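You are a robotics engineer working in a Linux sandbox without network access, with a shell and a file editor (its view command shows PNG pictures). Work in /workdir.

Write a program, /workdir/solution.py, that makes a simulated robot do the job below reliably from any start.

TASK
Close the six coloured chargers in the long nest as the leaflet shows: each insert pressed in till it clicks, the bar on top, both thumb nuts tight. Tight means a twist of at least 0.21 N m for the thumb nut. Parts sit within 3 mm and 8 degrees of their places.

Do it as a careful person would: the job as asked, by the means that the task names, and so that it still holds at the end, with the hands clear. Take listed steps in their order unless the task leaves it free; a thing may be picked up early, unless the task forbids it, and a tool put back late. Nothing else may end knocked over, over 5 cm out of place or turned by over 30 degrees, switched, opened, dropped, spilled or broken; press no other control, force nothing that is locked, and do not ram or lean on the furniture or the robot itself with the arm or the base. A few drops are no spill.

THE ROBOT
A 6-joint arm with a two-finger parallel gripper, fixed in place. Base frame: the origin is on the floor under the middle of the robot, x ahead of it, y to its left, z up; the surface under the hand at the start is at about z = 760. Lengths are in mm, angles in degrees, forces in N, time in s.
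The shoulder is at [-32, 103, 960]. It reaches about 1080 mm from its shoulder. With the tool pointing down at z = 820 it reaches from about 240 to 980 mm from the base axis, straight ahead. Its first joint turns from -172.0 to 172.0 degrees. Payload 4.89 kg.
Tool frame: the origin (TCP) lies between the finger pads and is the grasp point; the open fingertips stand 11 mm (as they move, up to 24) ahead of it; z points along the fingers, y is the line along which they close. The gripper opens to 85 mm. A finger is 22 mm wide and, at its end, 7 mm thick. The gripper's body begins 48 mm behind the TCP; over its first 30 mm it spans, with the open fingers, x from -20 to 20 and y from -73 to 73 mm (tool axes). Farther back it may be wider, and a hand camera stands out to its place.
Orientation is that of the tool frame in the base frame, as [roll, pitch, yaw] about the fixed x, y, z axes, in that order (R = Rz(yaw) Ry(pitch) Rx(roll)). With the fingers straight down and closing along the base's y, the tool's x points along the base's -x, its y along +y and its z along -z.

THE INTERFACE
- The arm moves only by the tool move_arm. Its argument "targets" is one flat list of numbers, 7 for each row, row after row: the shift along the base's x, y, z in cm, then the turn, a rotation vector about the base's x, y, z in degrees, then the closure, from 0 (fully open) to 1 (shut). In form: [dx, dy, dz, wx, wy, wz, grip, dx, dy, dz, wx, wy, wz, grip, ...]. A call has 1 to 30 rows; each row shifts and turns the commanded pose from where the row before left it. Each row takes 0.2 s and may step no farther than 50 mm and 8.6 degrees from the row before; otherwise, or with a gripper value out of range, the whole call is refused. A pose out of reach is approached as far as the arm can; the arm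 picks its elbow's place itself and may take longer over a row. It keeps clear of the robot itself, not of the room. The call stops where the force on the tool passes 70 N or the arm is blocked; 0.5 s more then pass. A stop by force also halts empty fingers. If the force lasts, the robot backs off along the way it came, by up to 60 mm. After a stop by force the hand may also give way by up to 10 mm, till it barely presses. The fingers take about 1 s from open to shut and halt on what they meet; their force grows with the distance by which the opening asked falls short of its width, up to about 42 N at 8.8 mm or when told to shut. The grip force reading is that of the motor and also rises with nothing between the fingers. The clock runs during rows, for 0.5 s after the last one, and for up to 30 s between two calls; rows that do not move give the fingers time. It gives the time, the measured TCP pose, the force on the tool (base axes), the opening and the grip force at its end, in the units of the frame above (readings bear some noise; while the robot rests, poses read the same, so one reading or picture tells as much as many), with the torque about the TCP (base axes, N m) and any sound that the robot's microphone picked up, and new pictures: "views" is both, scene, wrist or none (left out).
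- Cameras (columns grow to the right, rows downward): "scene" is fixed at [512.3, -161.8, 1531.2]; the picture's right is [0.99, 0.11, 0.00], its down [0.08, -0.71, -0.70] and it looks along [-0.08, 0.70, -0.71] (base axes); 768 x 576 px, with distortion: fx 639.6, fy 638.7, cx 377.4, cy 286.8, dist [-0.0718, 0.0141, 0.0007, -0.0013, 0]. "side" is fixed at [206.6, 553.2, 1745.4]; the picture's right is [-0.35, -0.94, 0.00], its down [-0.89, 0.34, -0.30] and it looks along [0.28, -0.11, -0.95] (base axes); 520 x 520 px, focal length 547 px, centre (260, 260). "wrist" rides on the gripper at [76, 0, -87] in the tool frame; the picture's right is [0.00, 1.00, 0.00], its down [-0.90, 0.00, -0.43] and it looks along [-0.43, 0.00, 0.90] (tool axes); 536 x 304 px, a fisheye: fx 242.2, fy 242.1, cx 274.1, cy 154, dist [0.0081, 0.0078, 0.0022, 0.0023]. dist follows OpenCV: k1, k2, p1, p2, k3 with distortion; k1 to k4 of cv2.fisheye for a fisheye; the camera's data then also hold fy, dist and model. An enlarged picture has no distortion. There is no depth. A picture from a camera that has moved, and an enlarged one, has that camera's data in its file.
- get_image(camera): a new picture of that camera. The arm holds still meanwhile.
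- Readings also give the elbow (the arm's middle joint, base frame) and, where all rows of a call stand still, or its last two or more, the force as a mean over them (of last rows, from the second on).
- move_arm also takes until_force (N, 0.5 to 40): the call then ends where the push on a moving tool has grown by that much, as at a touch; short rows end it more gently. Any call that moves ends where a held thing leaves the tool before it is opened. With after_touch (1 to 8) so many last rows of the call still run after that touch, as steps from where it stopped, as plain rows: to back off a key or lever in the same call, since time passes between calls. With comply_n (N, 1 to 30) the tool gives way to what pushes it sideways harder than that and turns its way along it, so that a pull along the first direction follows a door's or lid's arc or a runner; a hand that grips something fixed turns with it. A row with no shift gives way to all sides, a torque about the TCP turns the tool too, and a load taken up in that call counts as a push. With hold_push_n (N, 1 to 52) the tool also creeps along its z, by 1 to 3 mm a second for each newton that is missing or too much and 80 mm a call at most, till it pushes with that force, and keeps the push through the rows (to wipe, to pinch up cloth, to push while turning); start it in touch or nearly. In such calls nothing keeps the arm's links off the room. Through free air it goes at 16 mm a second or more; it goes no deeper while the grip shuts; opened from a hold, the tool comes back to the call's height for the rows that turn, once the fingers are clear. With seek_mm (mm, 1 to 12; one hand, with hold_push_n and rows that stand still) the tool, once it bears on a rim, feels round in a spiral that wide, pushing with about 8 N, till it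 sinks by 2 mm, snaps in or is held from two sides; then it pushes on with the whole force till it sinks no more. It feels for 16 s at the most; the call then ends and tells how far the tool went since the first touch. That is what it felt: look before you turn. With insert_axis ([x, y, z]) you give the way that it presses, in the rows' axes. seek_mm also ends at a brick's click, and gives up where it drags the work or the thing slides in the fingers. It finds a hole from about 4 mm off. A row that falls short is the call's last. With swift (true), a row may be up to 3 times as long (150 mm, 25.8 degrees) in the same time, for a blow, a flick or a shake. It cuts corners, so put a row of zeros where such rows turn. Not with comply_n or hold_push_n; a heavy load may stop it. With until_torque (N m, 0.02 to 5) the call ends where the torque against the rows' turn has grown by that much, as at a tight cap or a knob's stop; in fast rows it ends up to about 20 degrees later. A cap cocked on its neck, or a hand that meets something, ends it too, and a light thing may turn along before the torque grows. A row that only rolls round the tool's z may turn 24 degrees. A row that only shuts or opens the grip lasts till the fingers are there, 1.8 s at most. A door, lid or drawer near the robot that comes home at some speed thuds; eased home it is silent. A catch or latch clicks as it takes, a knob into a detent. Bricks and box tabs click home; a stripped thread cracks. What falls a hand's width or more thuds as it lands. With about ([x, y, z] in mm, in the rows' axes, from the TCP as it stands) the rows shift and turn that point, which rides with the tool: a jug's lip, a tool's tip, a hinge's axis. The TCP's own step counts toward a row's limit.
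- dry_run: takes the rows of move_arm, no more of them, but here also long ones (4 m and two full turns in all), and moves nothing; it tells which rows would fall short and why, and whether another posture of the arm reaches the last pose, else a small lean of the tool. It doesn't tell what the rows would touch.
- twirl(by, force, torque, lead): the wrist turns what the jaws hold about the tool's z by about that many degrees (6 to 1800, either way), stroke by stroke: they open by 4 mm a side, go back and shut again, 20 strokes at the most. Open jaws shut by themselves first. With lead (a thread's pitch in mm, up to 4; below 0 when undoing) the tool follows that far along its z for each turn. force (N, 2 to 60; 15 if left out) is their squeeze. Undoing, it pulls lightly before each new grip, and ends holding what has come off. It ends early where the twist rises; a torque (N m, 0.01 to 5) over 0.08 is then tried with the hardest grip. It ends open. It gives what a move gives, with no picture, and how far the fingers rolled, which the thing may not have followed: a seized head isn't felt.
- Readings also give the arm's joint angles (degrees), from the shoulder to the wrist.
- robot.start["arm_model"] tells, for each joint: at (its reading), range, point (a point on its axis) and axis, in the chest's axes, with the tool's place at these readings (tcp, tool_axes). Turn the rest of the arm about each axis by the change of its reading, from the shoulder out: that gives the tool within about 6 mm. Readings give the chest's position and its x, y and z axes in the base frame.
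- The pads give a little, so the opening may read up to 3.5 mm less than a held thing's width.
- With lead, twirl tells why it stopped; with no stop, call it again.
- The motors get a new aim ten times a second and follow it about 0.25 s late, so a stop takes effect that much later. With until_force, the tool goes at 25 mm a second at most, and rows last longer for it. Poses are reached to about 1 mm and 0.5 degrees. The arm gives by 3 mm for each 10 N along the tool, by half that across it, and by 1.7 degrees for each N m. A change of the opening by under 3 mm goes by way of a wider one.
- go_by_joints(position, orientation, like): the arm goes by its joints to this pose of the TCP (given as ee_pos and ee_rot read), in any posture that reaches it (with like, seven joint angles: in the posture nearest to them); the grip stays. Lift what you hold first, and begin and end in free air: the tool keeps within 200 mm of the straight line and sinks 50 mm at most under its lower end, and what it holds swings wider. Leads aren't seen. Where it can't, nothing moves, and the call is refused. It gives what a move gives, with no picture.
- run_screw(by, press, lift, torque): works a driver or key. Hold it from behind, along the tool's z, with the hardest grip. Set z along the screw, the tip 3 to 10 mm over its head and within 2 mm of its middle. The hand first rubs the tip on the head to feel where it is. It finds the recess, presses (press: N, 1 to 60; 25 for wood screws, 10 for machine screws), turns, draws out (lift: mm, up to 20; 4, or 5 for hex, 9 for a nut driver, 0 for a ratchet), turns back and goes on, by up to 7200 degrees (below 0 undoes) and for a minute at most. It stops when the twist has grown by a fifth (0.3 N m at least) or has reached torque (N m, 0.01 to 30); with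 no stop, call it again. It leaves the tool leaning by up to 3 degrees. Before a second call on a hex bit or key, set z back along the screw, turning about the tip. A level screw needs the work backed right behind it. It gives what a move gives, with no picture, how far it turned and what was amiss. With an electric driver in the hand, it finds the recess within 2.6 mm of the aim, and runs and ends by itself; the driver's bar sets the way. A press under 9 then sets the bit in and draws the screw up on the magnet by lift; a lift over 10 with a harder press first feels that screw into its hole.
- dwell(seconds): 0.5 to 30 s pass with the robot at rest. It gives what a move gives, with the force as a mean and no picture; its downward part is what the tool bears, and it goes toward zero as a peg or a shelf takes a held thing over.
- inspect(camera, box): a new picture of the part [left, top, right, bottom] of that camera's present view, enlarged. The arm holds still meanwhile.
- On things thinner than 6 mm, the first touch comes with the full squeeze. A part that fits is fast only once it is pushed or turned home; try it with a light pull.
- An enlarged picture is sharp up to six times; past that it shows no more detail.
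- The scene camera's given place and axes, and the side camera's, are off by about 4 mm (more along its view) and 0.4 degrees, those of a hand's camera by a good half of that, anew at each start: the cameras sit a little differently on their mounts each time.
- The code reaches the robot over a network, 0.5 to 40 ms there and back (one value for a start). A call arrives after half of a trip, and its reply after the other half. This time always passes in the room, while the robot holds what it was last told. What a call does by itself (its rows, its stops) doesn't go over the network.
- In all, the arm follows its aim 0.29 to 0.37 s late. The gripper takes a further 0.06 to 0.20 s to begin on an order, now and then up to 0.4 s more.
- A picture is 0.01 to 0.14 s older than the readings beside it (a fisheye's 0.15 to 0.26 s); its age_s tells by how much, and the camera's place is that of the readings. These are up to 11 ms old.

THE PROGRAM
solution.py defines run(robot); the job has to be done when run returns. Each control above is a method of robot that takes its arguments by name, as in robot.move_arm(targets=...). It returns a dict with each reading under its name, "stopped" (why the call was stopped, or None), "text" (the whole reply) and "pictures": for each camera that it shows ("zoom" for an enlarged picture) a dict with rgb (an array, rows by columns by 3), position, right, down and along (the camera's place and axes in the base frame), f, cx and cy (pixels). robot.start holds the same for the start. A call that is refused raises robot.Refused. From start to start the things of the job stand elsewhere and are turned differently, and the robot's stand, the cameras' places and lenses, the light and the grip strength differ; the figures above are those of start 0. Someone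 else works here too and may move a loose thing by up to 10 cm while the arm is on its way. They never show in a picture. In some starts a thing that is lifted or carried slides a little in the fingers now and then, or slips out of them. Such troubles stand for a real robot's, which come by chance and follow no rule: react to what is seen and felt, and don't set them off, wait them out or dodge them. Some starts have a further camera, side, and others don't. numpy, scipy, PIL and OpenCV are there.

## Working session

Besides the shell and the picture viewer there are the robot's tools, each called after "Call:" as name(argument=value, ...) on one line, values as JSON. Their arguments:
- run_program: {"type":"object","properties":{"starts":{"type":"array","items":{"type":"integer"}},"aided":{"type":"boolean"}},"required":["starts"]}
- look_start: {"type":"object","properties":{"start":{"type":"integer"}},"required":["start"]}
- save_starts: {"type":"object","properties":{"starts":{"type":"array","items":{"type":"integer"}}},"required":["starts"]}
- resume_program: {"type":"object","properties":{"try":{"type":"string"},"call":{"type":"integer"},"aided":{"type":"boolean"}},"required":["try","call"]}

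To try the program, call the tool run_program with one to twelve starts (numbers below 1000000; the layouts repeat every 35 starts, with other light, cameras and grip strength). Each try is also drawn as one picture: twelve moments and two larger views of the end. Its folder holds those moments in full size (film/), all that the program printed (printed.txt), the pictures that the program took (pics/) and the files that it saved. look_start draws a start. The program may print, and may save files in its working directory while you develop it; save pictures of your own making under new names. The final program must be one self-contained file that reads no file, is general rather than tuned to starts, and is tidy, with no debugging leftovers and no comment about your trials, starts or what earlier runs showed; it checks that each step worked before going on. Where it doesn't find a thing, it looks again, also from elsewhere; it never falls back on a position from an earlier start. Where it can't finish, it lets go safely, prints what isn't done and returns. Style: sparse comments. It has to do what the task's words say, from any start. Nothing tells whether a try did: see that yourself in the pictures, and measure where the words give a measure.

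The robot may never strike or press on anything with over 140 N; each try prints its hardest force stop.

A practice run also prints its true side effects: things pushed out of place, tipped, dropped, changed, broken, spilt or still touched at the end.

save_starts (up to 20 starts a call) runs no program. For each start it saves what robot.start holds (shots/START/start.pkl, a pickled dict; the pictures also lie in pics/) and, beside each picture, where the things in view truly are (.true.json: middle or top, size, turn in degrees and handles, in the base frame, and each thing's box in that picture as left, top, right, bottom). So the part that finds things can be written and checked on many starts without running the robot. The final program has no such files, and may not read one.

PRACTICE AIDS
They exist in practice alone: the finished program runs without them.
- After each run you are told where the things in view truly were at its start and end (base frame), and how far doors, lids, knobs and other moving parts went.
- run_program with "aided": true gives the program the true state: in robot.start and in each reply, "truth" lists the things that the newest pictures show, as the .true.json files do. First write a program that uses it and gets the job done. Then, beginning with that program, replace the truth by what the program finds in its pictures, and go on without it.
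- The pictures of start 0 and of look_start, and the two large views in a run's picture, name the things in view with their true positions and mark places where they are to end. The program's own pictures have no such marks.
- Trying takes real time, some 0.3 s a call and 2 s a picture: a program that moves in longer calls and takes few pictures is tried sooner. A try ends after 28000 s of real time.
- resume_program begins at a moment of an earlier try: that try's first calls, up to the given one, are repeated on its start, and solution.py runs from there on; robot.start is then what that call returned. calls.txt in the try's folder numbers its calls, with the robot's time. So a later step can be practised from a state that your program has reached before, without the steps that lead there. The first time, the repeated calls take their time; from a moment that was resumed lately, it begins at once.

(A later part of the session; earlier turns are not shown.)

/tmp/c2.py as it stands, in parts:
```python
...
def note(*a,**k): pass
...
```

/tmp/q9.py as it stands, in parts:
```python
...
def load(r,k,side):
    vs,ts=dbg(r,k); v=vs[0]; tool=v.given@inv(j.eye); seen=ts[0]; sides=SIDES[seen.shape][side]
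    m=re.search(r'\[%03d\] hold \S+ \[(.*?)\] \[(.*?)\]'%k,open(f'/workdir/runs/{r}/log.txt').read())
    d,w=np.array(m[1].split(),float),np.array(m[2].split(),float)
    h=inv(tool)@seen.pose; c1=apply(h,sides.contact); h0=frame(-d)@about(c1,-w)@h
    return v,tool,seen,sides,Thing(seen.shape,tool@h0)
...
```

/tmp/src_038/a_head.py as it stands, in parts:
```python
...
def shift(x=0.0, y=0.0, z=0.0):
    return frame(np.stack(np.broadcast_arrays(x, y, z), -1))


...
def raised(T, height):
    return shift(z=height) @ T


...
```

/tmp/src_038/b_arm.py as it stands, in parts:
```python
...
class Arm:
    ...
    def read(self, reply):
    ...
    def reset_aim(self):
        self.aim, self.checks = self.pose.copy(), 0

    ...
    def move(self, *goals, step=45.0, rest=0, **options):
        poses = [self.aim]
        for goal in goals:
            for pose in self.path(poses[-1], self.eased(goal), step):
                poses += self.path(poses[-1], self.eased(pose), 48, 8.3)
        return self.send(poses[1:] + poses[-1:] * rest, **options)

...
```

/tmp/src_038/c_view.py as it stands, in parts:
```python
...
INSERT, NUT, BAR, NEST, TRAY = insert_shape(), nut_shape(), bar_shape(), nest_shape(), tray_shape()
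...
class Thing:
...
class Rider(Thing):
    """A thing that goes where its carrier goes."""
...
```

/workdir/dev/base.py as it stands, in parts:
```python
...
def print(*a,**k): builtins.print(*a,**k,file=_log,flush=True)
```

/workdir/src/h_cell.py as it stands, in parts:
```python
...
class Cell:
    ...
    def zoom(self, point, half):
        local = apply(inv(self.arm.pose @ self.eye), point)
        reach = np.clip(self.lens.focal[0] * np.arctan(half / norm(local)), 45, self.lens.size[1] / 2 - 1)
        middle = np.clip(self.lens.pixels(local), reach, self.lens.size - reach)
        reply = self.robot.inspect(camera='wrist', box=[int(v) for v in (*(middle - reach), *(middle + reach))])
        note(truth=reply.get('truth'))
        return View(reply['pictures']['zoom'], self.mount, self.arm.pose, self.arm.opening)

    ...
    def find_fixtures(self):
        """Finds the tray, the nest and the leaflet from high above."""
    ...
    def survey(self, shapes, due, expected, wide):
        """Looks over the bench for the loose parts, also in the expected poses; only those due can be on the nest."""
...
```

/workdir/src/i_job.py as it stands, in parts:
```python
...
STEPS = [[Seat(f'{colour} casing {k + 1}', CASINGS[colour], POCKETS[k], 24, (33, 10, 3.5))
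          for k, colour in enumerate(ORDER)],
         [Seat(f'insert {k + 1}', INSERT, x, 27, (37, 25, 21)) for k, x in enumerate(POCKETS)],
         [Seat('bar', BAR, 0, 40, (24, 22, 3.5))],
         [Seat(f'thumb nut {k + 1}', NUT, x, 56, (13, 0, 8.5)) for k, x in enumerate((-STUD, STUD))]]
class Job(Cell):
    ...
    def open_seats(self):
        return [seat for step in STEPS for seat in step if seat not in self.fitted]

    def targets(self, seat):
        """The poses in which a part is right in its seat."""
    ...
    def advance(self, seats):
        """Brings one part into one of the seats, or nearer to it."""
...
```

```bash
cd /workdir; cat dev/build.py; ls dev; sed -n 340,476p runs/038_start20/calls.txt | tr '\n' ';'; cat src/c_view.py | sed -n 1,200p
```

```text
import ast, glob, sys
files = sorted(glob.glob('/workdir/src/*.py'))
parts = [open(f).read().strip('\n') + '\n' for f in files]
if sys.argv[1:] == ['final']:
    text = '\n\n'.join(parts); lines = text.split('\n'); drop = set()
    for node in ast.walk(ast.parse(text)):
        if isinstance(node, ast.Expr) and isinstance(node.value, ast.Call) and getattr(node.value.func, 'id', '') == 'note':
            drop |= set(range(node.lineno - 1, node.end_lineno))
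    text = '\n'.join(l for k, l in enumerate(lines) if k not in drop)
else:
    parts.insert(1, open('/workdir/dev/note.py').read())
    text = '\n\n'.join(parts + [open(f'/workdir/dev/{n}.py').read() for n in sys.argv[1:]])
compile(text, 'solution.py', 'exec'); open('/workdir/solution.py', 'w').write(text); print(len(text.split('\n')), 'lines')
base.py
build.py
devhead.py
e1.py
e10.py
e11.py
e12.py
e13.py
e14.py
e15.py
e16.py
e17.py
e18.py
e2.py
e3.py
e4.py
e5.py
e6.py
e7.py
e8.py
e9.py
ev.sh
layouts.pkl
lib.py
mont.py
note.py
offline.py
plan.py
resume.cfg
resume.py
show.py
vis0.py
340 668.6 s move_arm;341 668.6 s inspect;342 670.4 s move_arm;343 672.1 s move_arm;344 675.4 s move_arm;345 676.4 s move_arm;346 677.5 s move_arm;347 679.8 s move_arm;348 682.9 s move_arm;349 683.8 s move_arm;350 683.8 s inspect;351 686.3 s move_arm;352 686.3 s inspect;353 691.6 s move_arm;354 691.6 s inspect;355 694.4 s move_arm;356 694.4 s inspect;357 701.2 s move_arm;358 703.1 s move_arm;359 703.1 s inspect;360 704.5 s move_arm;361 706.1 s move_arm;362 707.8 s move_arm;363 709.7 s move_arm;364 710.8 s move_arm;365 712.1 s move_arm;366 716.2 s move_arm;367 716.2 s inspect;368 718.6 s move_arm;369 718.6 s inspect;370 721.2 s move_arm;371 721.2 s inspect;372 724.0 s move_arm;373 724.0 s inspect;374 726.5 s move_arm;375 726.5 s inspect;376 729.1 s move_arm;377 729.1 s inspect;378 737.8 s move_arm;379 737.8 s inspect;380 740.4 s move_arm;381 740.4 s inspect;382 742.9 s move_arm;383 742.9 s inspect;384 745.8 s move_arm;385 745.9 s inspect;386 748.0 s move_arm;387 748.0 s inspect;388 752.4 s move_arm;389 752.4 s inspect;390 754.0 s move_arm;391 754.9 s move_arm;392 758.3 s move_arm;393 758.3 s inspect;394 760.7 s move_arm;395 760.7 s inspect;396 763.3 s move_arm;397 763.3 s inspect;398 765.9 s move_arm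;399 765.9 s inspect;400 768.2 s move_arm;401 768.3 s inspect;402 770.9 s move_arm;403 770.9 s inspect;404 773.4 s move_arm;405 773.5 s inspect;406 776.2 s move_arm;407 776.2 s inspect;408 778.6 s move_arm;409 778.6 s inspect;410 783.2 s move_arm;411 783.2 s inspect;412 785.4 s move_arm;413 785.4 s inspect;414 788.0 s move_arm;415 788.0 s inspect;416 806.2 s move_arm;417 806.2 s inspect;418 808.8 s move_arm;419 808.8 s inspect;420 811.2 s move_arm;421 811.2 s inspect;422 814.2 s move_arm;423 814.2 s inspect;424 816.4 s move_arm;425 816.4 s inspect;426 820.8 s move_arm;427 820.8 s inspect;428 825.1 s move_arm;429 825.1 s inspect;430 826.6 s move_arm;431 828.3 s move_arm;432 829.8 s move_arm;433 831.3 s move_arm;434 832.4 s move_arm;435 833.7 s move_arm;436 837.0 s move_arm;437 837.1 s inspect;438 839.4 s move_arm;439 839.4 s inspect;440 842.0 s move_arm;441 842.0 s inspect;442 844.6 s move_arm;443 844.6 s inspect;444 847.0 s move_arm;445 847.0 s inspect;446 849.5 s move_arm;447 849.6 s inspect;448 852.1 s move_arm;449 852.1 s inspect;450 854.9 s move_arm;451 854.9 s inspect;452 857.3 s move_arm;453 857.3 s inspect;454 861.9 s move_arm;455 861.9 s inspect;456 864.1 s move_arm;457 864.1 s inspect;458 866.6 s move_arm;459 866.7 s inspect;460 883.4 s move_arm;461 883.4 s inspect;462 885.9 s move_arm;463 886.0 s inspect;464 888.0 s move_arm;465 888.0 s inspect;466 890.8 s move_arm;467 890.8 s inspect;468 893.0 s move_arm;469 893.0 s inspect;470 897.4 s move_arm;471 897.4 s inspect;472 899.1 s move_arm;473 900.0 s move_arm;474 903.4 s move_arm;475 903.4 s inspect;476 905.8 s move_arm;# ---------------------------------------------------------------- shapes

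TINTS = {'pale': (190, 190, 195), 'dark': (55, 55, 55), 'green': (45, 115, 70), 'brass': (200, 165, 85),
         'red': (165, 45, 40), 'yellow': (200, 165, 35), 'blue': (45, 90, 170)}
TONES = list(TINTS)
LOG_TINTS = np.log(np.array(list(TINTS.values())) + 10.0)
BRIGHTER = unit([1, 1, 1])
AGAINST = unit(LOG_TINTS[:, None] - LOG_TINTS) + np.eye(len(TONES))[..., None] * BRIGHTER
AGAINST_ANY = unit(LOG_TINTS - LOG_TINTS.mean(1, keepdims=True))
AGAINST_ANY[:4] = BRIGHTER, unit([0, -1, -0.5]), unit([-0.3, 1, 0.2]), unit([1, 0.7, 0])


def rounded(length, width, radius=0.0, at=(0, 0), facets=6):
    """Corners of a rounded rectangle, anticlockwise."""
    corners = []
    for k, sign in enumerate(((1, 1), (-1, 1), (-1, -1), (1, -1))):
        t = np.radians(90 * k + np.linspace(0, 90, facets + 1))
        corners += list(np.multiply(sign, [length / 2 - radius, width / 2 - radius])
                        + radius * np.stack([np.cos(t), np.sin(t)], 1))
    corners = np.array(corners)
    return corners[norm(corners - np.roll(corners, 1, 0)) > 1e-6] + at


def lifted(xy, z):
    return np.c_[xy, np.broadcast_to(z, len(xy))]


def box_planes(low, high, T=UPRIGHT):
    return np.c_[np.r_[np.eye(3), -np.eye(3)], np.r_[-np.array(high), low]] @ inv(T)


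def blocked(planes, points, eye):
    """Which points a convex body hides from the eye."""
    near, far = points @ planes[:, :3].T + planes[:, 3] + 0.2, planes[:, :3] @ eye + planes[:, 3] + 0.2
    crossing = near / (near - far + 1e-9)
    enter = np.where(near > 0, np.where(far > 0, 2, crossing), 0).max(1)
    return enter < np.where((far > 0) & (near <= 0), crossing, 1).min(1)


def dull(tone, normal, sight, up):
    """Where brass mirrors the bench rather than the ceiling."""
    return (tone == TONES.index('brass')) & ((2 * dot(normal, sight)[:, None] * normal - sight) @ up < 0.3)


class Shape:
    """Convex blocks, with sample points on their edges and coloured faces."""

    def __init__(self, name, pitch=2.0):
        self.name, self.pitch = name, pitch
        self.blocks, self.corners = [], np.zeros((0, 3))
        self.edges, self.spots = np.zeros((0, 18)), np.zeros((0, 7))

    def add_edge(self, points, along, face, out, other, tones, sharp, T):
        """An edge between a face and the other one that lies beyond it, towards `out`."""
        columns = [apply(T, points)] + [np.asarray(v, float) @ T[:3, :3].T for v in (along, face, out, other)]
        columns.append([*map(TONES.index, tones), sharp])
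        self.edges = np.r_[self.edges, np.hstack([np.broadcast_to(c, points.shape) for c in columns])]

    def add_spots(self, points, normal, tone, T):
        normal = np.broadcast_to(np.asarray(normal) @ T[:3, :3].T, points.shape)
        self.spots = np.r_[self.spots, np.c_[apply(T, points), normal, np.full(len(points), TONES.index(tone))]]

    def around(self, outline):
        steps = np.roll(outline, -1, 0) - outline
        ends = np.cumsum(norm(steps))
        count = max(8, int(ends[-1] / self.pitch))
        s = (np.arange(count) + 0.5) / count * ends[-1]
        k = np.searchsorted(ends, s)
        along = lifted(unit(steps[k]), 0)
        return outline[k] + steps[k] - along[:, :2] * (ends[k] - s)[:, None], along, np.cross(along, UP)

    def within(self, outline, margin=1.0):
        low, high = outline.min(0) + margin, outline.max(0) - margin
        step = min(1.7 * self.pitch, np.sqrt(np.prod(high - low) / 12))
        points = grid(*(np.linspace(a, b, max(2, int((b - a) / step) + 1)) for a, b in zip(low, high)))
        contour = outline.astype(np.float32)
        return points[[cv2.pointPolygonTest(contour, tuple(p), True) > margin - 0.01 for p in points]]

    def prism(self, outline, bottom, top, tone, side=None, T=UPRIGHT, sharp=True, ends=2):
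        side = side or tone
        xy, along, out = self.around(outline)
        for z, face in ((top, UP), (bottom, -UP))[:ends]:
            self.add_edge(lifted(xy, z), along, face, out, out, (tone, side), sharp, T)
            self.add_spots(lifted(self.within(outline), z), face, tone, T)
        normals = np.cross(lifted(unit(np.roll(outline, -1, 0) - outline), 0), UP)
        levels = np.linspace(bottom, top, 2 * max(1, int((top - bottom) / self.pitch)) + 1)[1::2]
        for corner, before, after in zip(outline, np.roll(normals, 1, 0), normals):
            self.add_edge(lifted([corner] * len(levels), levels), UP, before, np.cross(UP, before), after,
                          (side, side), False, T)
        for z in levels[::2]:
            self.add_spots(lifted(xy[::2], z), out[::2], side, T)
        walls = np.c_[normals, -dot(normals[:, :2], outline)]
        self.blocks.append(np.r_[walls, [[0, 0, 1, -top], [0, 0, -1, bottom]]] @ inv(T))
        self.corners = np.r_[self.corners, apply(T, np.r_[lifted(outline, bottom), lifted(outline, top)])]
        return self

    def patch(self, outline, z, tone, ground, T=UPRIGHT, filled=True):
        """A flat mark or opening on a face."""
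        xy, along, out = self.around(outline)
        self.add_edge(lifted(xy, z), along, UP, -out, UP, (ground, tone), True, T)
        contour, local = outline.astype(np.float32), apply(inv(T), self.spots[:, :3])
        self.spots = self.spots[[abs(p[2] - z) > 0.5 or cv2.pointPolygonTest(contour, tuple(p[:2]), True) < -0.8
                                 for p in local]]
        if filled:
            self.add_spots(lifted(self.within(outline), z), UP, tone, T)
        return self

    @property
    def bounds(self):
        return self.corners.min(0), self.corners.max(0)

    @property
    def middle(self):
        return np.mean(self.bounds, 0)

    def contours(self, eye, up):
        """Edges that show from the eye: point, direction, way out, expected change of colour inwards."""
        point, along, face, out, other = np.split(self.edges[:, :15], 5, 1)
        one, two, sharp = self.edges[:, 15:].astype(int).T
        sight = unit(eye - point)
        one, two = (np.where(dull(*side, sight, up), TONES.index('dark'), side[0]) for side in ((one, face), (two, other)))
        front, beyond = dot(face, sight) > 0, dot(other, sight) > 0
        crease = front & beyond
        wide = np.minimum(dot(face, sight), dot(other, sight)) > 0.15
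        keep = np.where(crease, (sharp > 0) & wide, front | beyond)
        keep |= crease & ~wide & (sharp > 0) & (dot(face, sight) > 0.3)
        change = np.where((crease & wide)[:, None], AGAINST[one, two], AGAINST_ANY[np.where(front, one, two)])
        keep[keep] = ~self.hides(point[keep], eye)
        return point[keep], along[keep], np.where(front[:, None], out, face)[keep], change[keep]

    def faces(self, eye, up):
        point, normal, tone = self.spots[:, :3], self.spots[:, 3:6], self.spots[:, 6].astype(int)
        sight = unit(eye - point)
        keep = (dot(normal, sight) > 0.25) & ~dull(tone, normal, sight, up)
        keep[keep] = ~self.hides(point[keep], eye)
        return point[keep], tone[keep]

    def hides(self, points, eye):
        return np.any([blocked(planes, points, eye) for planes in self.blocks], 0)


def casing_shape(colour):
    """Origin in the mouth; of the pins, only the narrow sides shine."""
    shape = Shape(colour + ' casing').prism(rounded(39.3, 20.4, 10.2), -40, 0, colour)
    shape.patch(rounded(36.3, 17.5, 8.75), 0, colour, colour)
    for x, side in grid([-6.35, 6.35], [1, -1]):
        T = shift(x, 3.15 * side, -48.5) @ rot('x', -90 * side)
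        shape.patch(rounded(1.3, 16), 0, 'pale', 'dark', T, filled=False)
        shape.add_spots(grid([0], span(6, 3), [0]), UP, 'pale', T)
    shape.corners = np.r_[shape.corners, lifted(rounded(14, 6), -57)]
    shape.blocks.append(box_planes((-7, -3, -57), (7, 3, -40)))
    return shape


def insert_shape():
    """Origin on the cap; the yellow transformer faces +y, the green board -y."""
    shape = Shape('insert').prism(rounded(37, 15.9, 7.95), -2.9, 0, 'pale', sharp=False)
    shape.patch(rounded(12, 4.8), 0, 'dark', 'pale', filled=False)
    shape.prism(rounded(29.4, 12.5), -35.3, -2.9, 'dark', sharp=False, ends=0)
    shape.prism(rounded(33, 13.3), -36.6, -35.3, 'green', sharp=False)
    shape.patch(rounded(12.8, 12.4, at=(-2.05, 22.75)), 6.25, 'yellow', 'dark', rot('x', -90))
    shape.patch(rounded(27, 31, at=(0, -19)), 6.25, 'green', 'dark', rot('x', 90))
    shape.corners = np.r_[shape.corners, [[-11, 0, -39.5]]]
    return shape


def nut_shape():
    shape = Shape('thumb nut').prism(rounded(29.2, 29.2, 14.6), -11, 0, 'brass')
    shape.prism(rounded(16, 16, 8), -16, -11, 'brass')
    for z, T in ((0, UPRIGHT), (16, rot('x', 180))):
        shape.patch(rounded(9.2, 9.2, 4.6), z, 'dark', 'brass', T, filled=False)
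    return shape


def bar_shape():
    """Origin on top; the edges that show lie a little lower."""
    shape = Shape('bar', 3.0).prism(rounded(320, 26), -12, -2, 'pale')
    for x in (-STUD, STUD):
        shape.patch(rounded(10, 10, 5, (x, 0)), -2, 'dark', 'pale', filled=False)
    return shape


def nest_shape():
    shape = Shape('nest', 4.0).prism(rounded(330, 70, 4, facets=2), -NEST_HEIGHT, 0, 'pale', 'dark')
    shape.edges, shape.spots = shape.edges[shape.edges[:, 2] > -1], shape.spots[shape.spots[:, 2] > -1]
    for x in POCKETS:
        shape.patch(rounded(24.5, 43.3, 12.25, (x, 0)), 0, 'pale', 'pale', filled=False)
    for x in (-STUD, STUD):
        shape.blocks += [box_planes((x - 9, -9, 0), (x + 9, 9, 28)), box_planes((x - 5, -5, 0), (x + 5, 5, 52))]
    return shape


def tray_shape():
    shape = Shape('tray', 8.0).prism(rounded(350, 200, 10, facets=2), -TRAY_HEIGHT, 0, 'dark')
    for x in TRAY_PITCH * (np.arange(6) - 2.5):
        shape.patch(rounded(15, 34, at=(x, 0)), 0, 'dark', 'dark', filled=False)
        shape.patch(rounded(22, 41, at=(x, -66)), 0, 'dark', 'dark', filled=False)
    return shape
```

View /workdir/runs/038_start20/film.png

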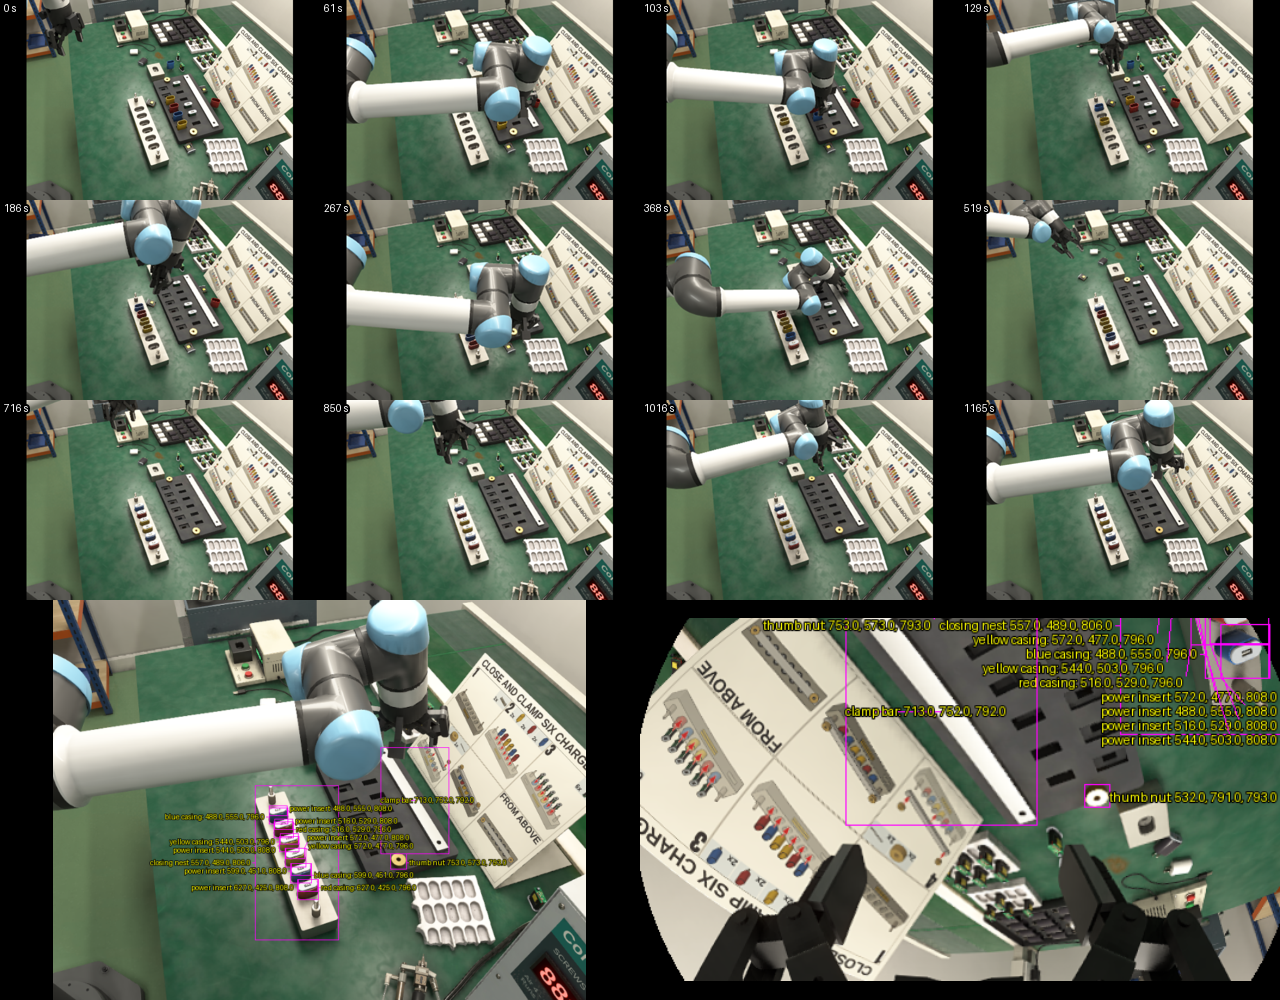

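```bash
cd /workdir; cat dev/resume.py dev/resume.cfg dev/note.py dev/lib.py; cat dev/offline.py | head -120; sed -n 200,336p src/c_view.py
```

```text
def run(robot):
    START, DONE = eval(open('/workdir/dev/resume.cfg').read())
    class Proxy:
        start = pickle.load(open(f'/workdir/shots/{START}/start.pkl', 'rb'))
        def __getattr__(self, name): return getattr(robot, name)
    job = Job(Proxy()); job.arm.read(robot.start); job.arm.reset_aim()
    job.arm.move(raised(job.arm.aim, max(0, 1050 - job.arm.aim[2, 3])))
    job.fitted = {STEPS[2][0]: Thing(BAR, shift(z=-1e3))}; job.find_fixtures(); job.fitted = {}
    for seat in job.open_seats():
        if DONE(seat): job.fitted[seat] = Rider(seat.shape, job.targets(seat)[0], job.nest)
    real = job.find_fixtures
    job.find_fixtures = lambda: setattr(job, 'find_fixtures', real)
    job.run(); job.free_hand(); print([s.name for s in job.open_seats()])
(11, lambda s: s.name != 'thumb nut 2')
import os, pickle, time
np.set_printoptions(suppress=True, linewidth=200, precision=2, legacy='1.25')
_log = open('log.txt', 'w'); _n = [0, 0.0, 0]; os.makedirs('dbg', exist_ok=True)
_truth = []
def note(*a, reply=None, aim=None, views=None, things=(), truth=0):
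    if truth != 0:
        _truth[:] = truth or []; return
    if reply is not None:
        _n[1] = reply['time']; _n[2] += 1
        print('      . t=%.1f' % reply['time'], reply['ee_pos'], reply['ee_rot'], 'err', None if aim is None else np.array(reply['ee_pos']) - place(aim), 'F', reply['contact_force'], 'w', reply['width'], (reply.get('stopped') or '')[:110], reply.get('heard', ''), file=_log, flush=True)
        return
    tag = ''
    if views:
        _n[0] += 1; tag = '[%03d]' % _n[0]; ims = []
        for view in views:
            img = view.rgb[..., ::-1].copy()
            for t in things:
                if t is None: continue
                p = apply(t.pose, t.shape.contours(*t.outlook(view))[0]); p = p[view.shows(p)]
                for u in view.project(p): cv2.circle(img, tuple(np.rint(u * 8).astype(int)), 8, (255, 0, 255), -1, cv2.LINE_AA, 3)
            ims.append(cv2.resize(img, (536, 536)) if img.shape[:2] != (536, 536) else img)
        while len(ims) > 3 and len(ims) % 3: ims.append(0 * ims[0])
        cv2.imwrite('dbg/%03d_%s.jpg' % (_n[0], a[0].replace(' ', '_')), np.vstack([np.hstack(ims[k:k + 3]) for k in range(0, len(ims), 3)]))
        pickle.dump(([(cv2.imencode('.jpg', v.rgb, [1, 97])[1], {k: x for k, x in v.__dict__.items() if k not in ('rgb', 'mount')}, v.mount.error) for v in views], [(t.shape.name, t.pose) for t in things if t]), open('dbg/%03d.pkl' % _n[0], 'wb'))
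    if len(things) == 1 and _truth and things[0]:
        t = min(_truth, key=lambda t: norm(things[0].middle - t['centre']))
        a += ('| truth', t['name'], things[0].middle - t['centre'], 'yaw', t['yaw'], 'tilt', t['tilt'])
    print('t=%.0f cpu=%.0f' % (_n[1], time.process_time()), tag, *[round(float(x), 2) if isinstance(x, (float, np.floating)) else x for x in a], file=_log, flush=True)
import os, sys, json, glob, pickle, numpy as np, cv2
sys.path.insert(0,'/workdir/dev')
from mont import mont
np.set_printoptions(suppress=True,linewidth=170,precision=2)
def load_pic(png):
    d=json.load(open(png[:-4]+'.json')); d['rgb']=cv2.imread(png)[...,::-1].copy()
    for k in ('position','right','down','along'): d[k]=np.array(d[k],float)
    return d
def truth(s):
    T={}
    for f in glob.glob(f'/workdir/shots/{s}/pics/*.true.json'):
        for t in json.load(open(f))['things']: T[(t['name'],tuple(t['centre']))]=t
    return list(T.values())
def source(*names): return '\n\n'.join(open(f''+os.environ.get('SRC','/workdir/src')+f'/{n}.py').read().rstrip('\n')+'\n' for n in names)
def data(run):
    s,C,T,out=pickle.load(open(f'/workdir/runs/{run}/data.pkl','rb'))
    for o in out: o[2]['rgb']=cv2.imdecode(o[2]['rgb'],1)
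    return s,C,T,out
def overlay(thing,view,others=(),img=None,col=(255,0,255),k=1):
    import builtins
    G=sys._getframe(1).f_globals
    img=cv2.resize(view.rgb[...,::-1],None,fx=k,fy=k,interpolation=cv2.INTER_CUBIC) if img is None else img
    p=thing.shape.contours(*thing.outlook(view))[0]
    p=G['apply'](thing.pose,p); p=p[view.shows(p,G['neighbours'](thing,others))]
    for u in view.project(p): cv2.circle(img,tuple(np.rint(((u+.5)*k-.5)*8).astype(int)),9,col,-1,cv2.LINE_AA,3)
    return img
def dbg(run,k):
    G=sys._getframe(1).f_globals
    vs,ts=pickle.load(open(glob.glob(f'/workdir/runs/{run}/dbg/{k:03d}.pkl')[0],'rb')); out=[]; m=G['Mount']()
    for jpg,d,err in vs:
        v=G['View'].__new__(G['View']); v.__dict__.update(d); v.rgb=cv2.imdecode(jpg,1); m.error=err; v.mount=m; out.append(v)
    SH={s.name:s for s in [*G['CASINGS'].values()]+[G[n] for n in ('INSERT','NUT','BAR','NEST','TRAY','LEAFLET')]}
    return out,[G['Thing'](SH[n],p) for n,p in ts]
import sys,re,time; sys.path.insert(0,'/workdir/dev')
from lib import *
def note(*a,**k):
    if a and a[0] in ('park','direct'):
        if a[0]=='park' or a[3]>30: print('    ',*[round(float(x),1) if isinstance(x,(float,np.floating)) else x for x in a],'cpu %.1f'%(time.time()-T0[0]))
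exec(source('a_head','b_arm','c_view','d_fit','e_find','f_space','g_grasp','h_cell','i_job'))
T0=[0]
class Fake(Job):
    def __init__(s,run):
        class R: pass
        rb=R(); rb.start=pickle.load(open('/workdir/shots/0/start.pkl','rb')); super().__init__(rb)
        L=open(f'/workdir/runs/{run}/log.txt').read(); k=int(re.search(r'\[(\d+)\] survey',L)[1])
        s.views,ts=dbg(run,k); s.tray,s.nest,s.leaflet=ts[:3]; s.bench=s.nest.pose[2,3]-NEST_HEIGHT; s.overviews=dbg(run,1)[0]; s.overviews[0].mount=s.views[0].mount
        s.ground=Relief(np.r_[place(s.tray.pose)[:2]-520,s.bench])
    def looks(s,*w): list(w); return s.views
    def look_round(s,p): print('     look round',apply(inv(s.tray.pose),p.middle).round())
    def study(s,p): T0[0]=time.time(); return s.views if p.score>SURE else []
    def pick(s,p,g,v): s.loose.remove(p); s.held=p
    def set_down(s,pose): s.loose.append(Thing(s.held.shape,pose))
    def put(s,*a): pass
    def finish(s,seat,pose): s.fitted[seat]=Rider(seat.shape,pose,s.nest)
if __name__=='__main__':
  for r in sys.argv[1:]:
    j=Fake(r.replace('_','_start')); t=time.time(); j.survey({s.shape for s in j.open_seats()},set(CASINGS.values()),[],False)
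    print(r,'survey %.0fs'%(time.time()-t),[(t.shape.name[:3],round(float(t.score),2)) for t in j.loose if t.score<.7],len([t for t in j.loose if t.score>SURE]))
    try:
        for _ in range(40):
            seats=next(filter(None,([s for s in st if s not in j.fitted] for st in STEPS)),None)
            if not seats: break
            j.advance(seats)
    except Trouble as e: print('  TROUBLE',e)

NEST_HEIGHT, TRAY_HEIGHT, TRAY_PITCH, STUD = 41.0, 28.0, 46.0, 142.0
POCKETS = 38.0 * (np.arange(6) - 2.5)
ORDER = ('blue', 'red', 'yellow', 'yellow', 'blue', 'red')
CASINGS = {colour: casing_shape(colour) for colour in ORDER}
INSERT, NUT, BAR, NEST, TRAY = insert_shape(), nut_shape(), bar_shape(), nest_shape(), tray_shape()
LEAFLET = Shape('leaflet', 8.0).prism(rounded(420, 297, at=(0, 148.5)), -3, 0, 'pale')
SCREW_MACHINE = Shape('screw machine', 200.0).prism(rounded(400, 1000, at=(610, 0)), -TRAY_HEIGHT, 450, 'pale')


class Thing:
    def __init__(self, shape, pose):
        self.shape, self.pose, self.score = shape, pose, 1.0

    @property
    def middle(self):
        return apply(self.pose, self.shape.middle)

    @property
    def corners(self):
        return apply(self.pose, self.shape.corners)

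    def outlook(self, view):
        """The camera's place and the way up, in the thing's own frame."""
        return apply(inv(self.pose), place(view.camera)), self.pose[2, :3]

    def hides(self, points, eye):
        back = inv(self.pose)
        return self.shape.hides(apply(back, points), apply(back, eye))

    def takes_in(self, other):
        local, (low, high) = apply(inv(self.pose), other.middle), self.shape.bounds
        return np.all((local > low - 5) & (local < high + 5))


class Rider(Thing):
    """A thing that goes where its carrier goes."""

    def __init__(self, shape, pose, carrier):
        self.carrier = carrier
        super().__init__(shape, pose)

    @property
    def pose(self):
        return self.carrier.pose @ self.local

    @pose.setter
    def pose(self, pose):
        self.local = inv(self.carrier.pose) @ pose


def finger_boxes(opening):
    tip, gap = tip_ahead(opening), opening / 2
    boxes = [((-11, gap, tip - 38), (11, gap + 7, tip)), ((-9, gap, tip - 38), (9, gap + 13, tip - 6)),
             ((-14, gap + 1, tip - 60), (14, gap + 27, tip - 38)), ((-20, 0, -95), (20, 60 + gap / 3, -52))]
    return boxes + [((low[0], -high[1], low[2]), (high[0], -low[1], high[2])) for low, high in boxes]


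# ---------------------------------------------------------------- pictures

class Mount:
    """A camera's error of place, shared by its pictures."""

    def __init__(self):
        self.error = np.eye(4)


def ramp(x, low, high):
    return np.clip((x - low) / (high - low), 0, 1)


def likeness(rgb):
    """How well colours pass for each of the tones."""
    r, g, b = np.moveaxis(np.log(rgb + 10.0), -1, 0)
    light = rgb.max(-1)
    grey = ramp(np.maximum(np.abs(r - g), np.abs(g - b)), 0.4, 0.2)
    golden = ramp(r - g, -0.25, -0.1) * ramp(r - g, 0.55, 0.35)
    glare = 0.7 * ramp(rgb[..., :2].min(-1), 185, 220)
    return np.stack([grey * ramp(light, 60, 130), ramp(g - r, 0.45, 0.2) * ramp(r - b, 0.5, 0.3) * ramp(light, 160, 110),
                     ramp(g - r, 0.1, 0.3) * ramp(g - b, -0.05, 0.08),
                     np.maximum(golden * ramp(r - b, 0.25, 0.45), glare), ramp(r - g, 0.3, 0.55),
                     np.maximum(golden * ramp(g - b, 0.25, 0.6), glare * ramp(g, 5.45, 5.55) / 2),
                     ramp(b - r, 0.25, 0.5) * ramp(b - g, 0.05, 0.2)], -1)


class View:
    def __init__(self, picture, mount, tool=None, opening=0.0):
        self.rgb, self.mount = picture['rgb'], mount
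        self.fingers = [box_planes(np.subtract(low, 1), np.add(high, 1), tool) for low, high in finger_boxes(opening + 3)
                        if tool is not None]
        u, _, vt = np.linalg.svd(np.stack([picture['right'], picture['down'], picture['along']], 1))
        self.given = frame(picture['position'])
        self.given[:3, :3] = u @ vt
        self.focal = np.array([picture['f'], picture.get('fy', picture['f'])])
        self.centre = np.array([picture['cx'], picture['cy']])
        self.model, self.dist = picture.get('model'), picture.get('dist')
        self.size = np.array(self.rgb.shape[1::-1])

    @property
    def camera(self):
        return self.given @ self.mount.error

    def pixels(self, local):
        xy = local[..., :2] / np.maximum(local[..., 2:], 1.0)
        if self.model == 'fisheye':
            r = norm(xy)[..., None] + 1e-9
            t = np.arctan(r)
            xy = xy / r * t * (1 + sum(k * t ** (2 * i + 2) for i, k in enumerate(self.dist)))
        elif self.model:
            r2 = np.minimum(dot(xy, xy), 2.0)[..., None]
            xy = xy * (1 + self.dist[0] * r2 + self.dist[1] * r2 ** 2)
        return xy * self.focal + self.centre

    def project(self, points):
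        camera = self.camera
        return self.pixels((points - place(camera)) @ camera[:3, :3])

    def scale(self, point):
        """Pixels per mm."""
        return self.focal[0] / norm(point - place(self.camera))

    def holds(self, points, border=3):
        uv = self.project(points)
        return np.all((uv > border) & (uv < self.size - 1 - border), -1)

    def shows(self, points, others=()):
        seen, eye = self.holds(points), place(self.camera)
        for planes in self.fingers:
            seen[seen] = ~blocked(planes, points[seen], eye)
        for thing in others:
            seen[seen] = ~thing.hides(points[seen], eye)
        return seen

    def colours(self, uv):
        uv = np.asarray(uv, np.float32)
        return cv2.remap(self.rgb, uv[..., 0], uv[..., 1], cv2.INTER_LINEAR,
                         borderMode=cv2.BORDER_REPLICATE).astype(np.float32)
```

```bash
cd /workdir; python3 - <<'E'
from PIL import Image, ImageDraw
import json
ids=[354,356,359,427,429]
import glob
fs=sorted(glob.glob('runs/038_start20/pics/*zoom.png'))
sel=[f for f in fs if 350<=int(f.split('/')[-1][:3])<=361 or 423<=int(f.split('/')[-1][:3])<=431]
print(sel)
W=420
im=Image.new('RGB',(W*4,W*2))
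for k,f in enumerate(sel[:8]):
    p=Image.open(f).convert('RGB').resize((W,W)); ImageDraw.Draw(p).text((5,5),f[-12:],fill=(255,255,0))
    im.paste(p,(W*(k%4),W*(k//4)))
    print(f, json.load(open(f[:-3]+'json')))
im.save('/tmp/m.jpg',quality=88)
E
```

```text
['runs/038_start20/pics/350_zoom.png', 'runs/038_start20/pics/353_zoom.png', 'runs/038_start20/pics/355_zoom.png', 'runs/038_start20/pics/361_zoom.png', 'runs/038_start20/pics/423_zoom.png', 'runs/038_start20/pics/425_zoom.png', 'runs/038_start20/pics/427_zoom.png', 'runs/038_start20/pics/429_zoom.png', 'runs/038_start20/pics/431_zoom.png']
runs/038_start20/pics/350_zoom.png {'position': [775.2, 564.8, 1002.2], 'right': [-0.4342, -0.8878, -0.1525], 'down': [-0.7994, 0.3016, 0.5196], 'along': [-0.4153, 0.3476, -0.8406], 'f': 1369.3, 'cx': 271.4, 'cy': 434.3, 'age_s': 0.207}
runs/038_start20/pics/353_zoom.png {'position': [620.4, 713.6, 1003.0], 'right': [0.0373, -0.9404, 0.3382], 'down': [-0.9926, 0.0042, 0.1213], 'along': [-0.1155, -0.3402, -0.9332], 'f': 1135.4, 'cx': 274.0, 'cy': 837.8, 'age_s': 0.204}
runs/038_start20/pics/355_zoom.png {'position': [642.4, 584.9, 939.1], 'right': [-0.7054, 0.7088, 0.0053], 'down': [0.6399, 0.6336, 0.4348], 'along': [0.3049, 0.3101, -0.9005], 'f': 1245.2, 'cx': 276.6, 'cy': 238.0, 'age_s': 0.222}
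runs/038_start20/pics/361_zoom.png {'position': [492.1, 448.8, 980.1], 'right': [-0.729, 0.6845, 0.0017], 'down': [0.618, 0.6572, 0.4314], 'along': [0.2942, 0.3155, -0.9021], 'f': 912.9, 'cx': 270.2, 'cy': 127.4, 'age_s': 0.208}
runs/038_start20/pics/423_zoom.png {'position': [534.3, 560.7, 1180.1], 'right': [-0.1084, -0.9941, -0.0003], 'down': [-0.9665, 0.1053, 0.2338], 'along': [-0.2324, 0.0256, -0.9723], 'f': 554.0, 'cx': 272.9, 'cy': 439.6, 'age_s': 0.22}
runs/038_start20/pics/425_zoom.png {'position': [593.8, 804.5, 1047.0], 'right': [0.06, -0.9937, -0.0951], 'down': [-0.9936, -0.0685, 0.0899], 'along': [-0.0959, 0.0891, -0.9914], 'f': 886.9, 'cx': 272.7, 'cy': 469.6, 'age_s': 0.215}
runs/038_start20/pics/427_zoom.png {'position': [739.1, 609.8, 1035.8], 'right': [-0.1867, -0.9515, -0.2443], 'down': [-0.9714, 0.1416, 0.1908], 'along': [-0.147, 0.273, -0.9507], 'f': 801.4, 'cx': 266.1, 'cy': 605.5, 'age_s': 0.203}
runs/038_start20/pics/429_zoom.png {'position': [795.3, 647.3, 1058.3], 'right': [0.1186, -0.9184, -0.3776], 'down': [-0.8714, -0.2786, 0.404], 'along': [-0.4762, 0.2811, -0.8332], 'f': 492.7, 'cx': 268.1, 'cy': 395.9, 'age_s': 0.204}
```

```bash
cd /workdir; ls runs/038_start20/film; python3 - <<'E'
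from PIL import Image, ImageDraw
import glob
fs=sorted(glob.glob('runs/038_start20/film/*'))
print(Image.open(fs[0]).size)
im=Image.new('RGB',(400*4,400*3))
for k,f in enumerate(fs[:12]):
    p=Image.open(f).convert('RGB'); w,h=p.size
    p=p.crop((int(w*.35),int(h*.2),int(w*.95),int(h*1.0))).resize((400,400)); d=ImageDraw.Draw(p); d.text((5,5),f.split('/')[-1],fill=(255,255,0))
    d.line((0,250,400,250),fill=(255,0,255)); d.line((260,0,260,400),fill=(255,0,255))
    im.paste(p,(400*(k%4),400*(k//4)))
im.save('/tmp/m.jpg',quality=88)
E
```

```text
00_0s.png
01_61s.png
02_103s.png
03_129s.png
04_186s.png
05_267s.png
06_368s.png
07_519s.png
08_716s.png
09_850s.png
10_1016s.png
11_1165s.png
(640, 400)
```

Call:
save_starts(starts=[20])

```text
shots/20: start.pkl, pics/000_scene.true.json, pics/000_wrist.true.json, pics/000_side.true.json
```

View /tmp/m.jpg

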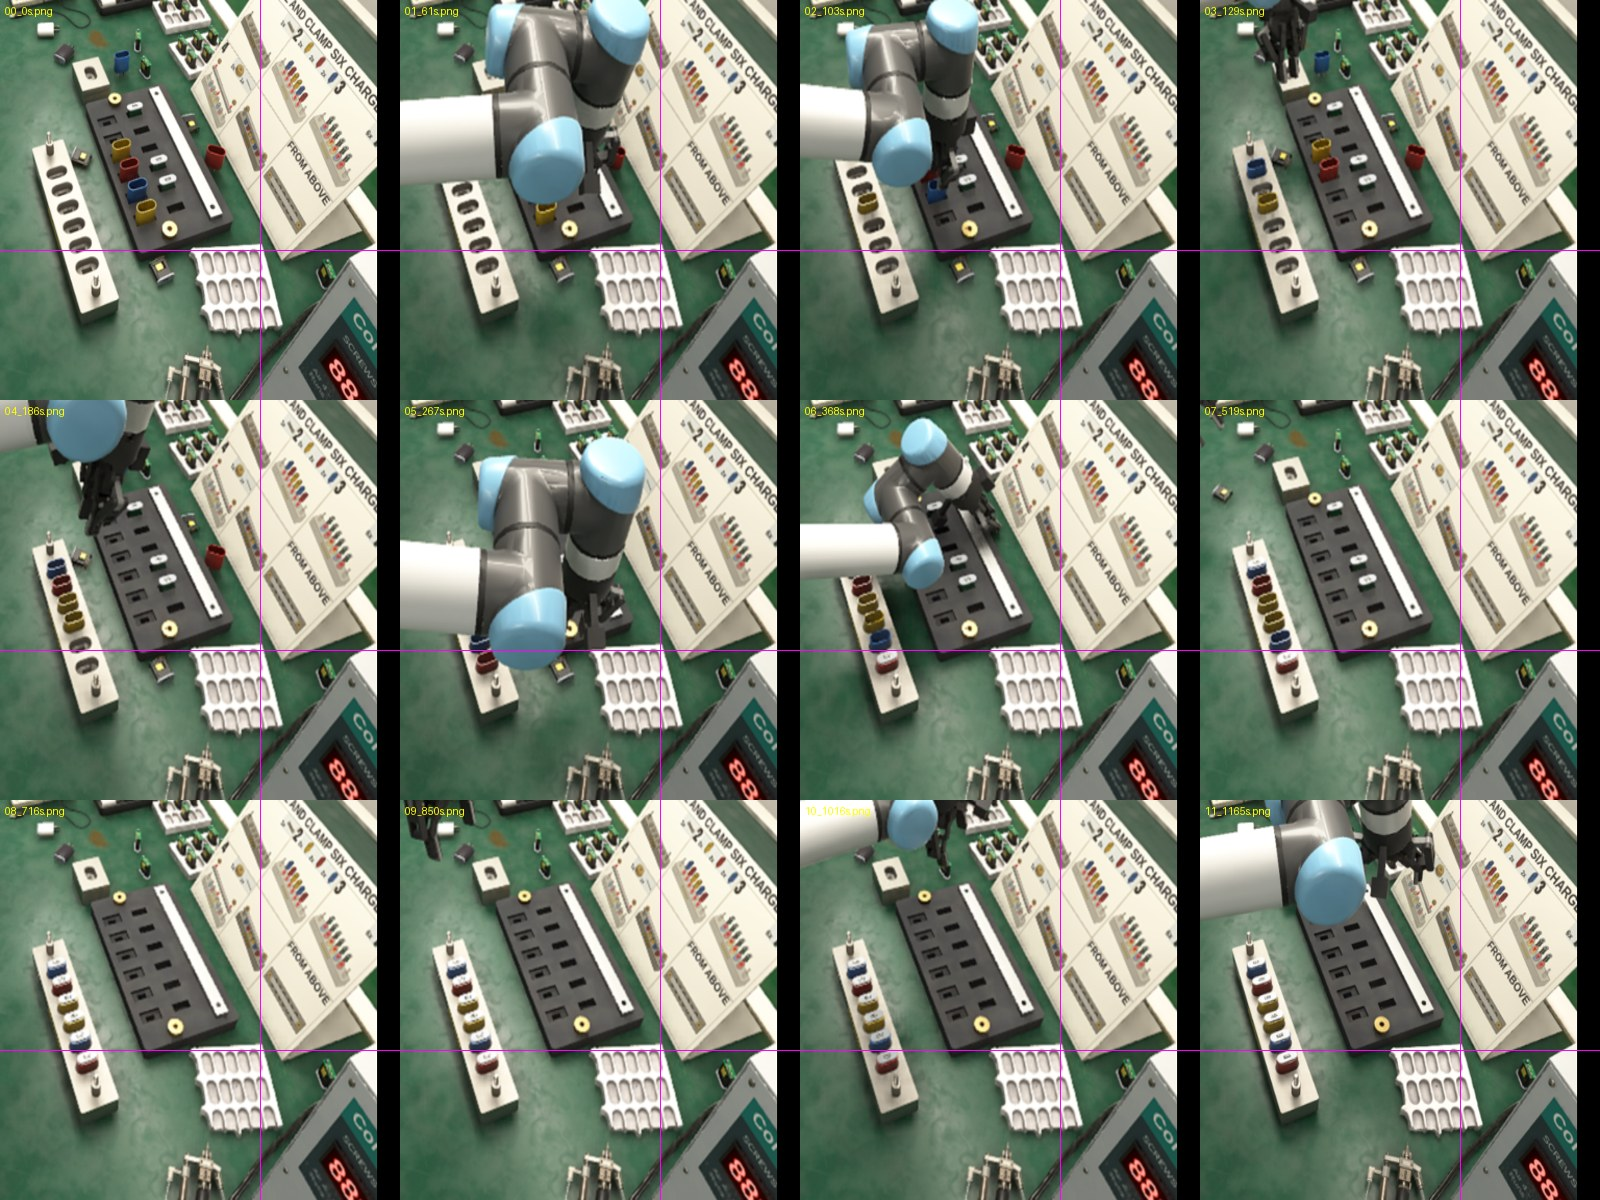

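```bash
cd /workdir; echo "(20, lambda s: s.shape not in (BAR, NUT))" > dev/resume.cfg; cat > dev/resume2.py <<'E'
def run(robot):
    START, DONE = eval(open('/workdir/dev/resume.cfg').read())
    class Proxy:
        start = pickle.load(open(f'/workdir/shots/{START}/start.pkl', 'rb'))
        def __getattr__(self, name): return getattr(robot, name)
    job = Job(Proxy()); job.arm.read(robot.start); job.arm.reset_aim()
    job.arm.move(raised(job.arm.aim, max(0, 1050 - job.arm.aim[2, 3])))
    job.fitted = {STEPS[2][0]: Thing(BAR, shift(z=-1e3))}; job.find_fixtures(); job.fitted = {}
    for seat in job.open_seats():
        if DONE(seat): job.fitted[seat] = Rider(seat.shape, job.targets(seat)[0], job.nest)
    job.survey({BAR, NUT}, {BAR}, [], False)
    try:
        job.advance(STEPS[2])
    except Trouble as t:
        note('TROUBLE', t)
        robot.get_image(camera='wrist'); robot.get_image(camera='scene')
E
python3 dev/build.py resume2; sed -n 345,352p runs/038_start20/calls.txt; head -3 runs/038_start20/calls.txt
```

```text
1804 lines
345 676.4 s move_arm
346 677.5 s move_arm
347 679.8 s move_arm
348 682.9 s move_arm
349 683.8 s move_arm
350 683.8 s inspect
351 686.3 s move_arm
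352 686.3 s inspect
1 3.8 s move_arm
2 3.8 s inspect
3 10.9 s move_arm
```

Call:
resume_program(try="038_start20", call=349, aided=true)

```text
start 20: the program ran to its end; ended at 752 s after 37 calls; force stops 0; side effects: none; picture: runs/040_start20/film.png
truly, at the start (base frame, mm): closing nest middle [557.0, 489.0, 806.0], turned -43.0 degrees; blue casing middle [651.0, 593.0, 793.0], turned 45.0 degrees; red casing middle [767.0, 740.0, 788.0], turned -172.0 degrees; yellow casing middle [585.0, 658.0, 793.0], turned 45.0 degrees; yellow casing middle [683.0, 560.0, 793.0], turned 45.0 degrees; blue casing middle [482.0, 884.0, 788.0], turned 45.0 degrees; red casing middle [618.0, 625.0, 793.0], turned 45.0 degrees; clamp bar middle [695.0, 735.0, 792.0], turned -45.0 degrees; power insert middle [567.0, 769.0, 789.0], turned 45.0 degrees; power insert middle [744.0, 497.0, 767.0], turned 51.0 degrees; power insert middle [688.0, 821.0, 767.0], turned -139.0 degrees; power insert middle [665.0, 672.0, 789.0], turned 45.0 degrees; power insert middle [697.0, 639.0, 789.0], turned 45.0 degrees; power insert middle [503.0, 631.0, 767.0], turned -83.0 degrees; thumb nut middle [515.0, 775.0, 793.0], turned -45.0 degrees; thumb nut middle [735.0, 554.0, 793.0], turned -45.0 degrees
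truly, at the end (base frame, mm): closing nest middle [557.0, 489.0, 806.0], turned -43.0 degrees; blue casing middle [488.0, 555.0, 796.0], turned 48.0 degrees; red casing middle [627.0, 425.0, 796.0], turned 47.0 degrees; yellow casing middle [572.0, 477.0, 796.0], turned 47.0 degrees; yellow casing middle [544.0, 503.0, 796.0], turned 47.0 degrees; blue casing middle [599.0, 451.0, 796.0], turned -133.0 degrees; red casing middle [516.0, 529.0, 796.0], turned 47.0 degrees; clamp bar middle [703.0, 743.0, 792.0], turned -45.0 degrees; power insert middle [572.0, 477.0, 808.0], turned 47.0 degrees; power insert middle [627.0, 425.0, 808.0], turned 47.0 degrees; power insert middle [488.0, 555.0, 808.0], turned 48.0 degrees; power insert middle [516.0, 529.0, 808.0], turned 47.0 degrees; power insert middle [544.0, 503.0, 808.0], turned 47.0 degrees; power insert middle [599.0, 451.0, 808.0], turned 46.0 degrees; thumb nut middle [523.0, 782.0, 793.0], turned -45.0 degrees; thumb nut middle [743.0, 562.0, 793.0], turned -45.0 degrees
```

```bash
cd /workdir; ls runs | tail -3; tail -22 runs/040_start20/log.txt | cut -c1-330; ls runs/040_start20/dbg runs/040_start20/film
```

```text
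038_start26
038_start27
040_start20
      . t=706.1 [501.1, 497.6, 978.0] [168.8, 12.6, -158.2] err [ 0.6 -0.4  1.9] F [-0.4, -0.1, -0.1] w 84.8  
      . t=710.9 [555.2, 537.8, 974.1] [-163.0, 9.3, 86.6] err [-0.2 -0.3  1.6] F [0.2, 0.1, 0.7] w 84.8  
t=711 cpu=2 [002] nest [557.36 489.95 800.84] 0.83 [0.0, 1.0] [2.1  0.11 2.  ] | truth yellow casing [ 13.37 -13.04 -15.66] yaw 47.0 tilt 0
      . t=713.9 [395.2, 653.3, 1082.1] [179.8, -11.7, 100.6] err [ 0.5 -0.6  2.6] F [0.1, -0.4, 0.5] w 84.8  
      . t=716.3 [517.3, 776.2, 1067.7] [169.7, -18.5, 101.9] err [ 0.4 -0.6  2. ] F [-0.2, 0.2, -0.2] w 84.8  
      . t=718.6 [655.8, 672.4, 1077.1] [171.2, -11.7, 91.4] err [ 1.  -1.3  1.2] F [0.4, -0.3, -0.3] w 84.8  
      . t=721.2 [791.6, 525.4, 1075.8] [171.5, -13.8, 78.1] err [ 1.3 -1.2  1.8] F [-1.4, 0.5, 0.4] w 84.8  
      . t=723.8 [663.8, 358.9, 1080.8] [180.0, -11.7, 68.3] err [ 3.7 -0.7  1.3] F [-1.0, 0.9, -0.8] w 84.8  
      . t=726.4 [528.1, 505.1, 1078.8] [179.9, -11.7, 84.4] err [ 0.9  0.6 -0.7] F [-0.6, 0.8, 0.5] w 84.8  
t=726 cpu=7 [003] survey [('bar', 0.96, array([-0., 66.,  4.])), ('thumb nut', 0.75, array([156., -33.,   5.])), ('thumb nut', 0.69, array([-156.,  -33.,    5.]))]
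      . t=734.3 [621.4, 751.5, 942.1] [-176.6, -19.8, 89.4] err [ 2.3 -1.7  3. ] F [-0.2, 0.0, -0.2] w 84.8  
      . t=737.0 [737.1, 552.9, 934.1] [170.5, -18.7, 79.7] err [ 1.3 -0.7  0.8] F [0.4, 0.1, -0.4] w 84.8  
t=737 cpu=8 [004] study bar 0.97 [695.32 735.39 791.35] 0.77 | truth clamp bar [ 0.32  0.39 -0.65] yaw -45.0 tilt 0
t=737 cpu=8  park 0 90.95 91.18 12.84 38.0 [597.91 637.4  801.13]
      . t=744.0 [690.4, 721.9, 940.2] [-164.6, 2.1, -52.5] err [ 0.9 -0.5  0.4] F [0.2, 0.4, 0.0] w 38.5  
      . t=745.9 [687.1, 727.0, 844.5] [-167.3, -0.4, -44.9] err [-0.8 -1.2  0.3] F [-0.7, -0.7, 0.1] w 38.5  
t=746 cpu=8 [005] last look 0.96 [-0.09 -0.01 -0.01] | truth clamp bar [ 0.22  0.36 -0.66] yaw -45.0 tilt 0
      . t=747.4 [689.5, 729.7, 836.3] [-167.3, -0.4, -44.9] err [0.3 0.1 0.9] F [-0.4, 0.7, 0.5] w 38.5  
      . t=749.1 [692.1, 731.7, 817.5] [-167.3, -0.4, -44.9] err [-0.11 -0.84  0.6 ] F [-0.5, 0.3, 0.2] w 38.5  
      . t=750.8 [691.6, 732.0, 821.3] [-167.3, -0.3, -44.9] err [-0.58 -0.32  4.07] F [0.8, 1.4, 1.9] w 0.0 stopped in row 1: the held thing left the tool; the commanded pose is now the measured one 
      . t=752.2 [691.6, 731.9, 821.0] [-167.3, -0.3, -44.9] err [ 0.  -0.1 -0.3] F [0.9, -0.1, 1.7] w 38.1  
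t=752 cpu=8  TROUBLE the bar was not gripped
runs/040_start20/dbg:
001.pkl
001_fixtures.jpg
002.pkl
002_nest.jpg
003.pkl
003_survey.jpg
004.pkl
004_study.jpg
005.pkl
005_last_look.jpg

runs/040_start20/film:
00_0s.png
01_30s.png
02_77s.png
03_114s.png
04_146s.png
05_186s.png
06_238s.png
07_298s.png
08_368s.png
09_519s.png
10_646s.png
11_752s.png
```

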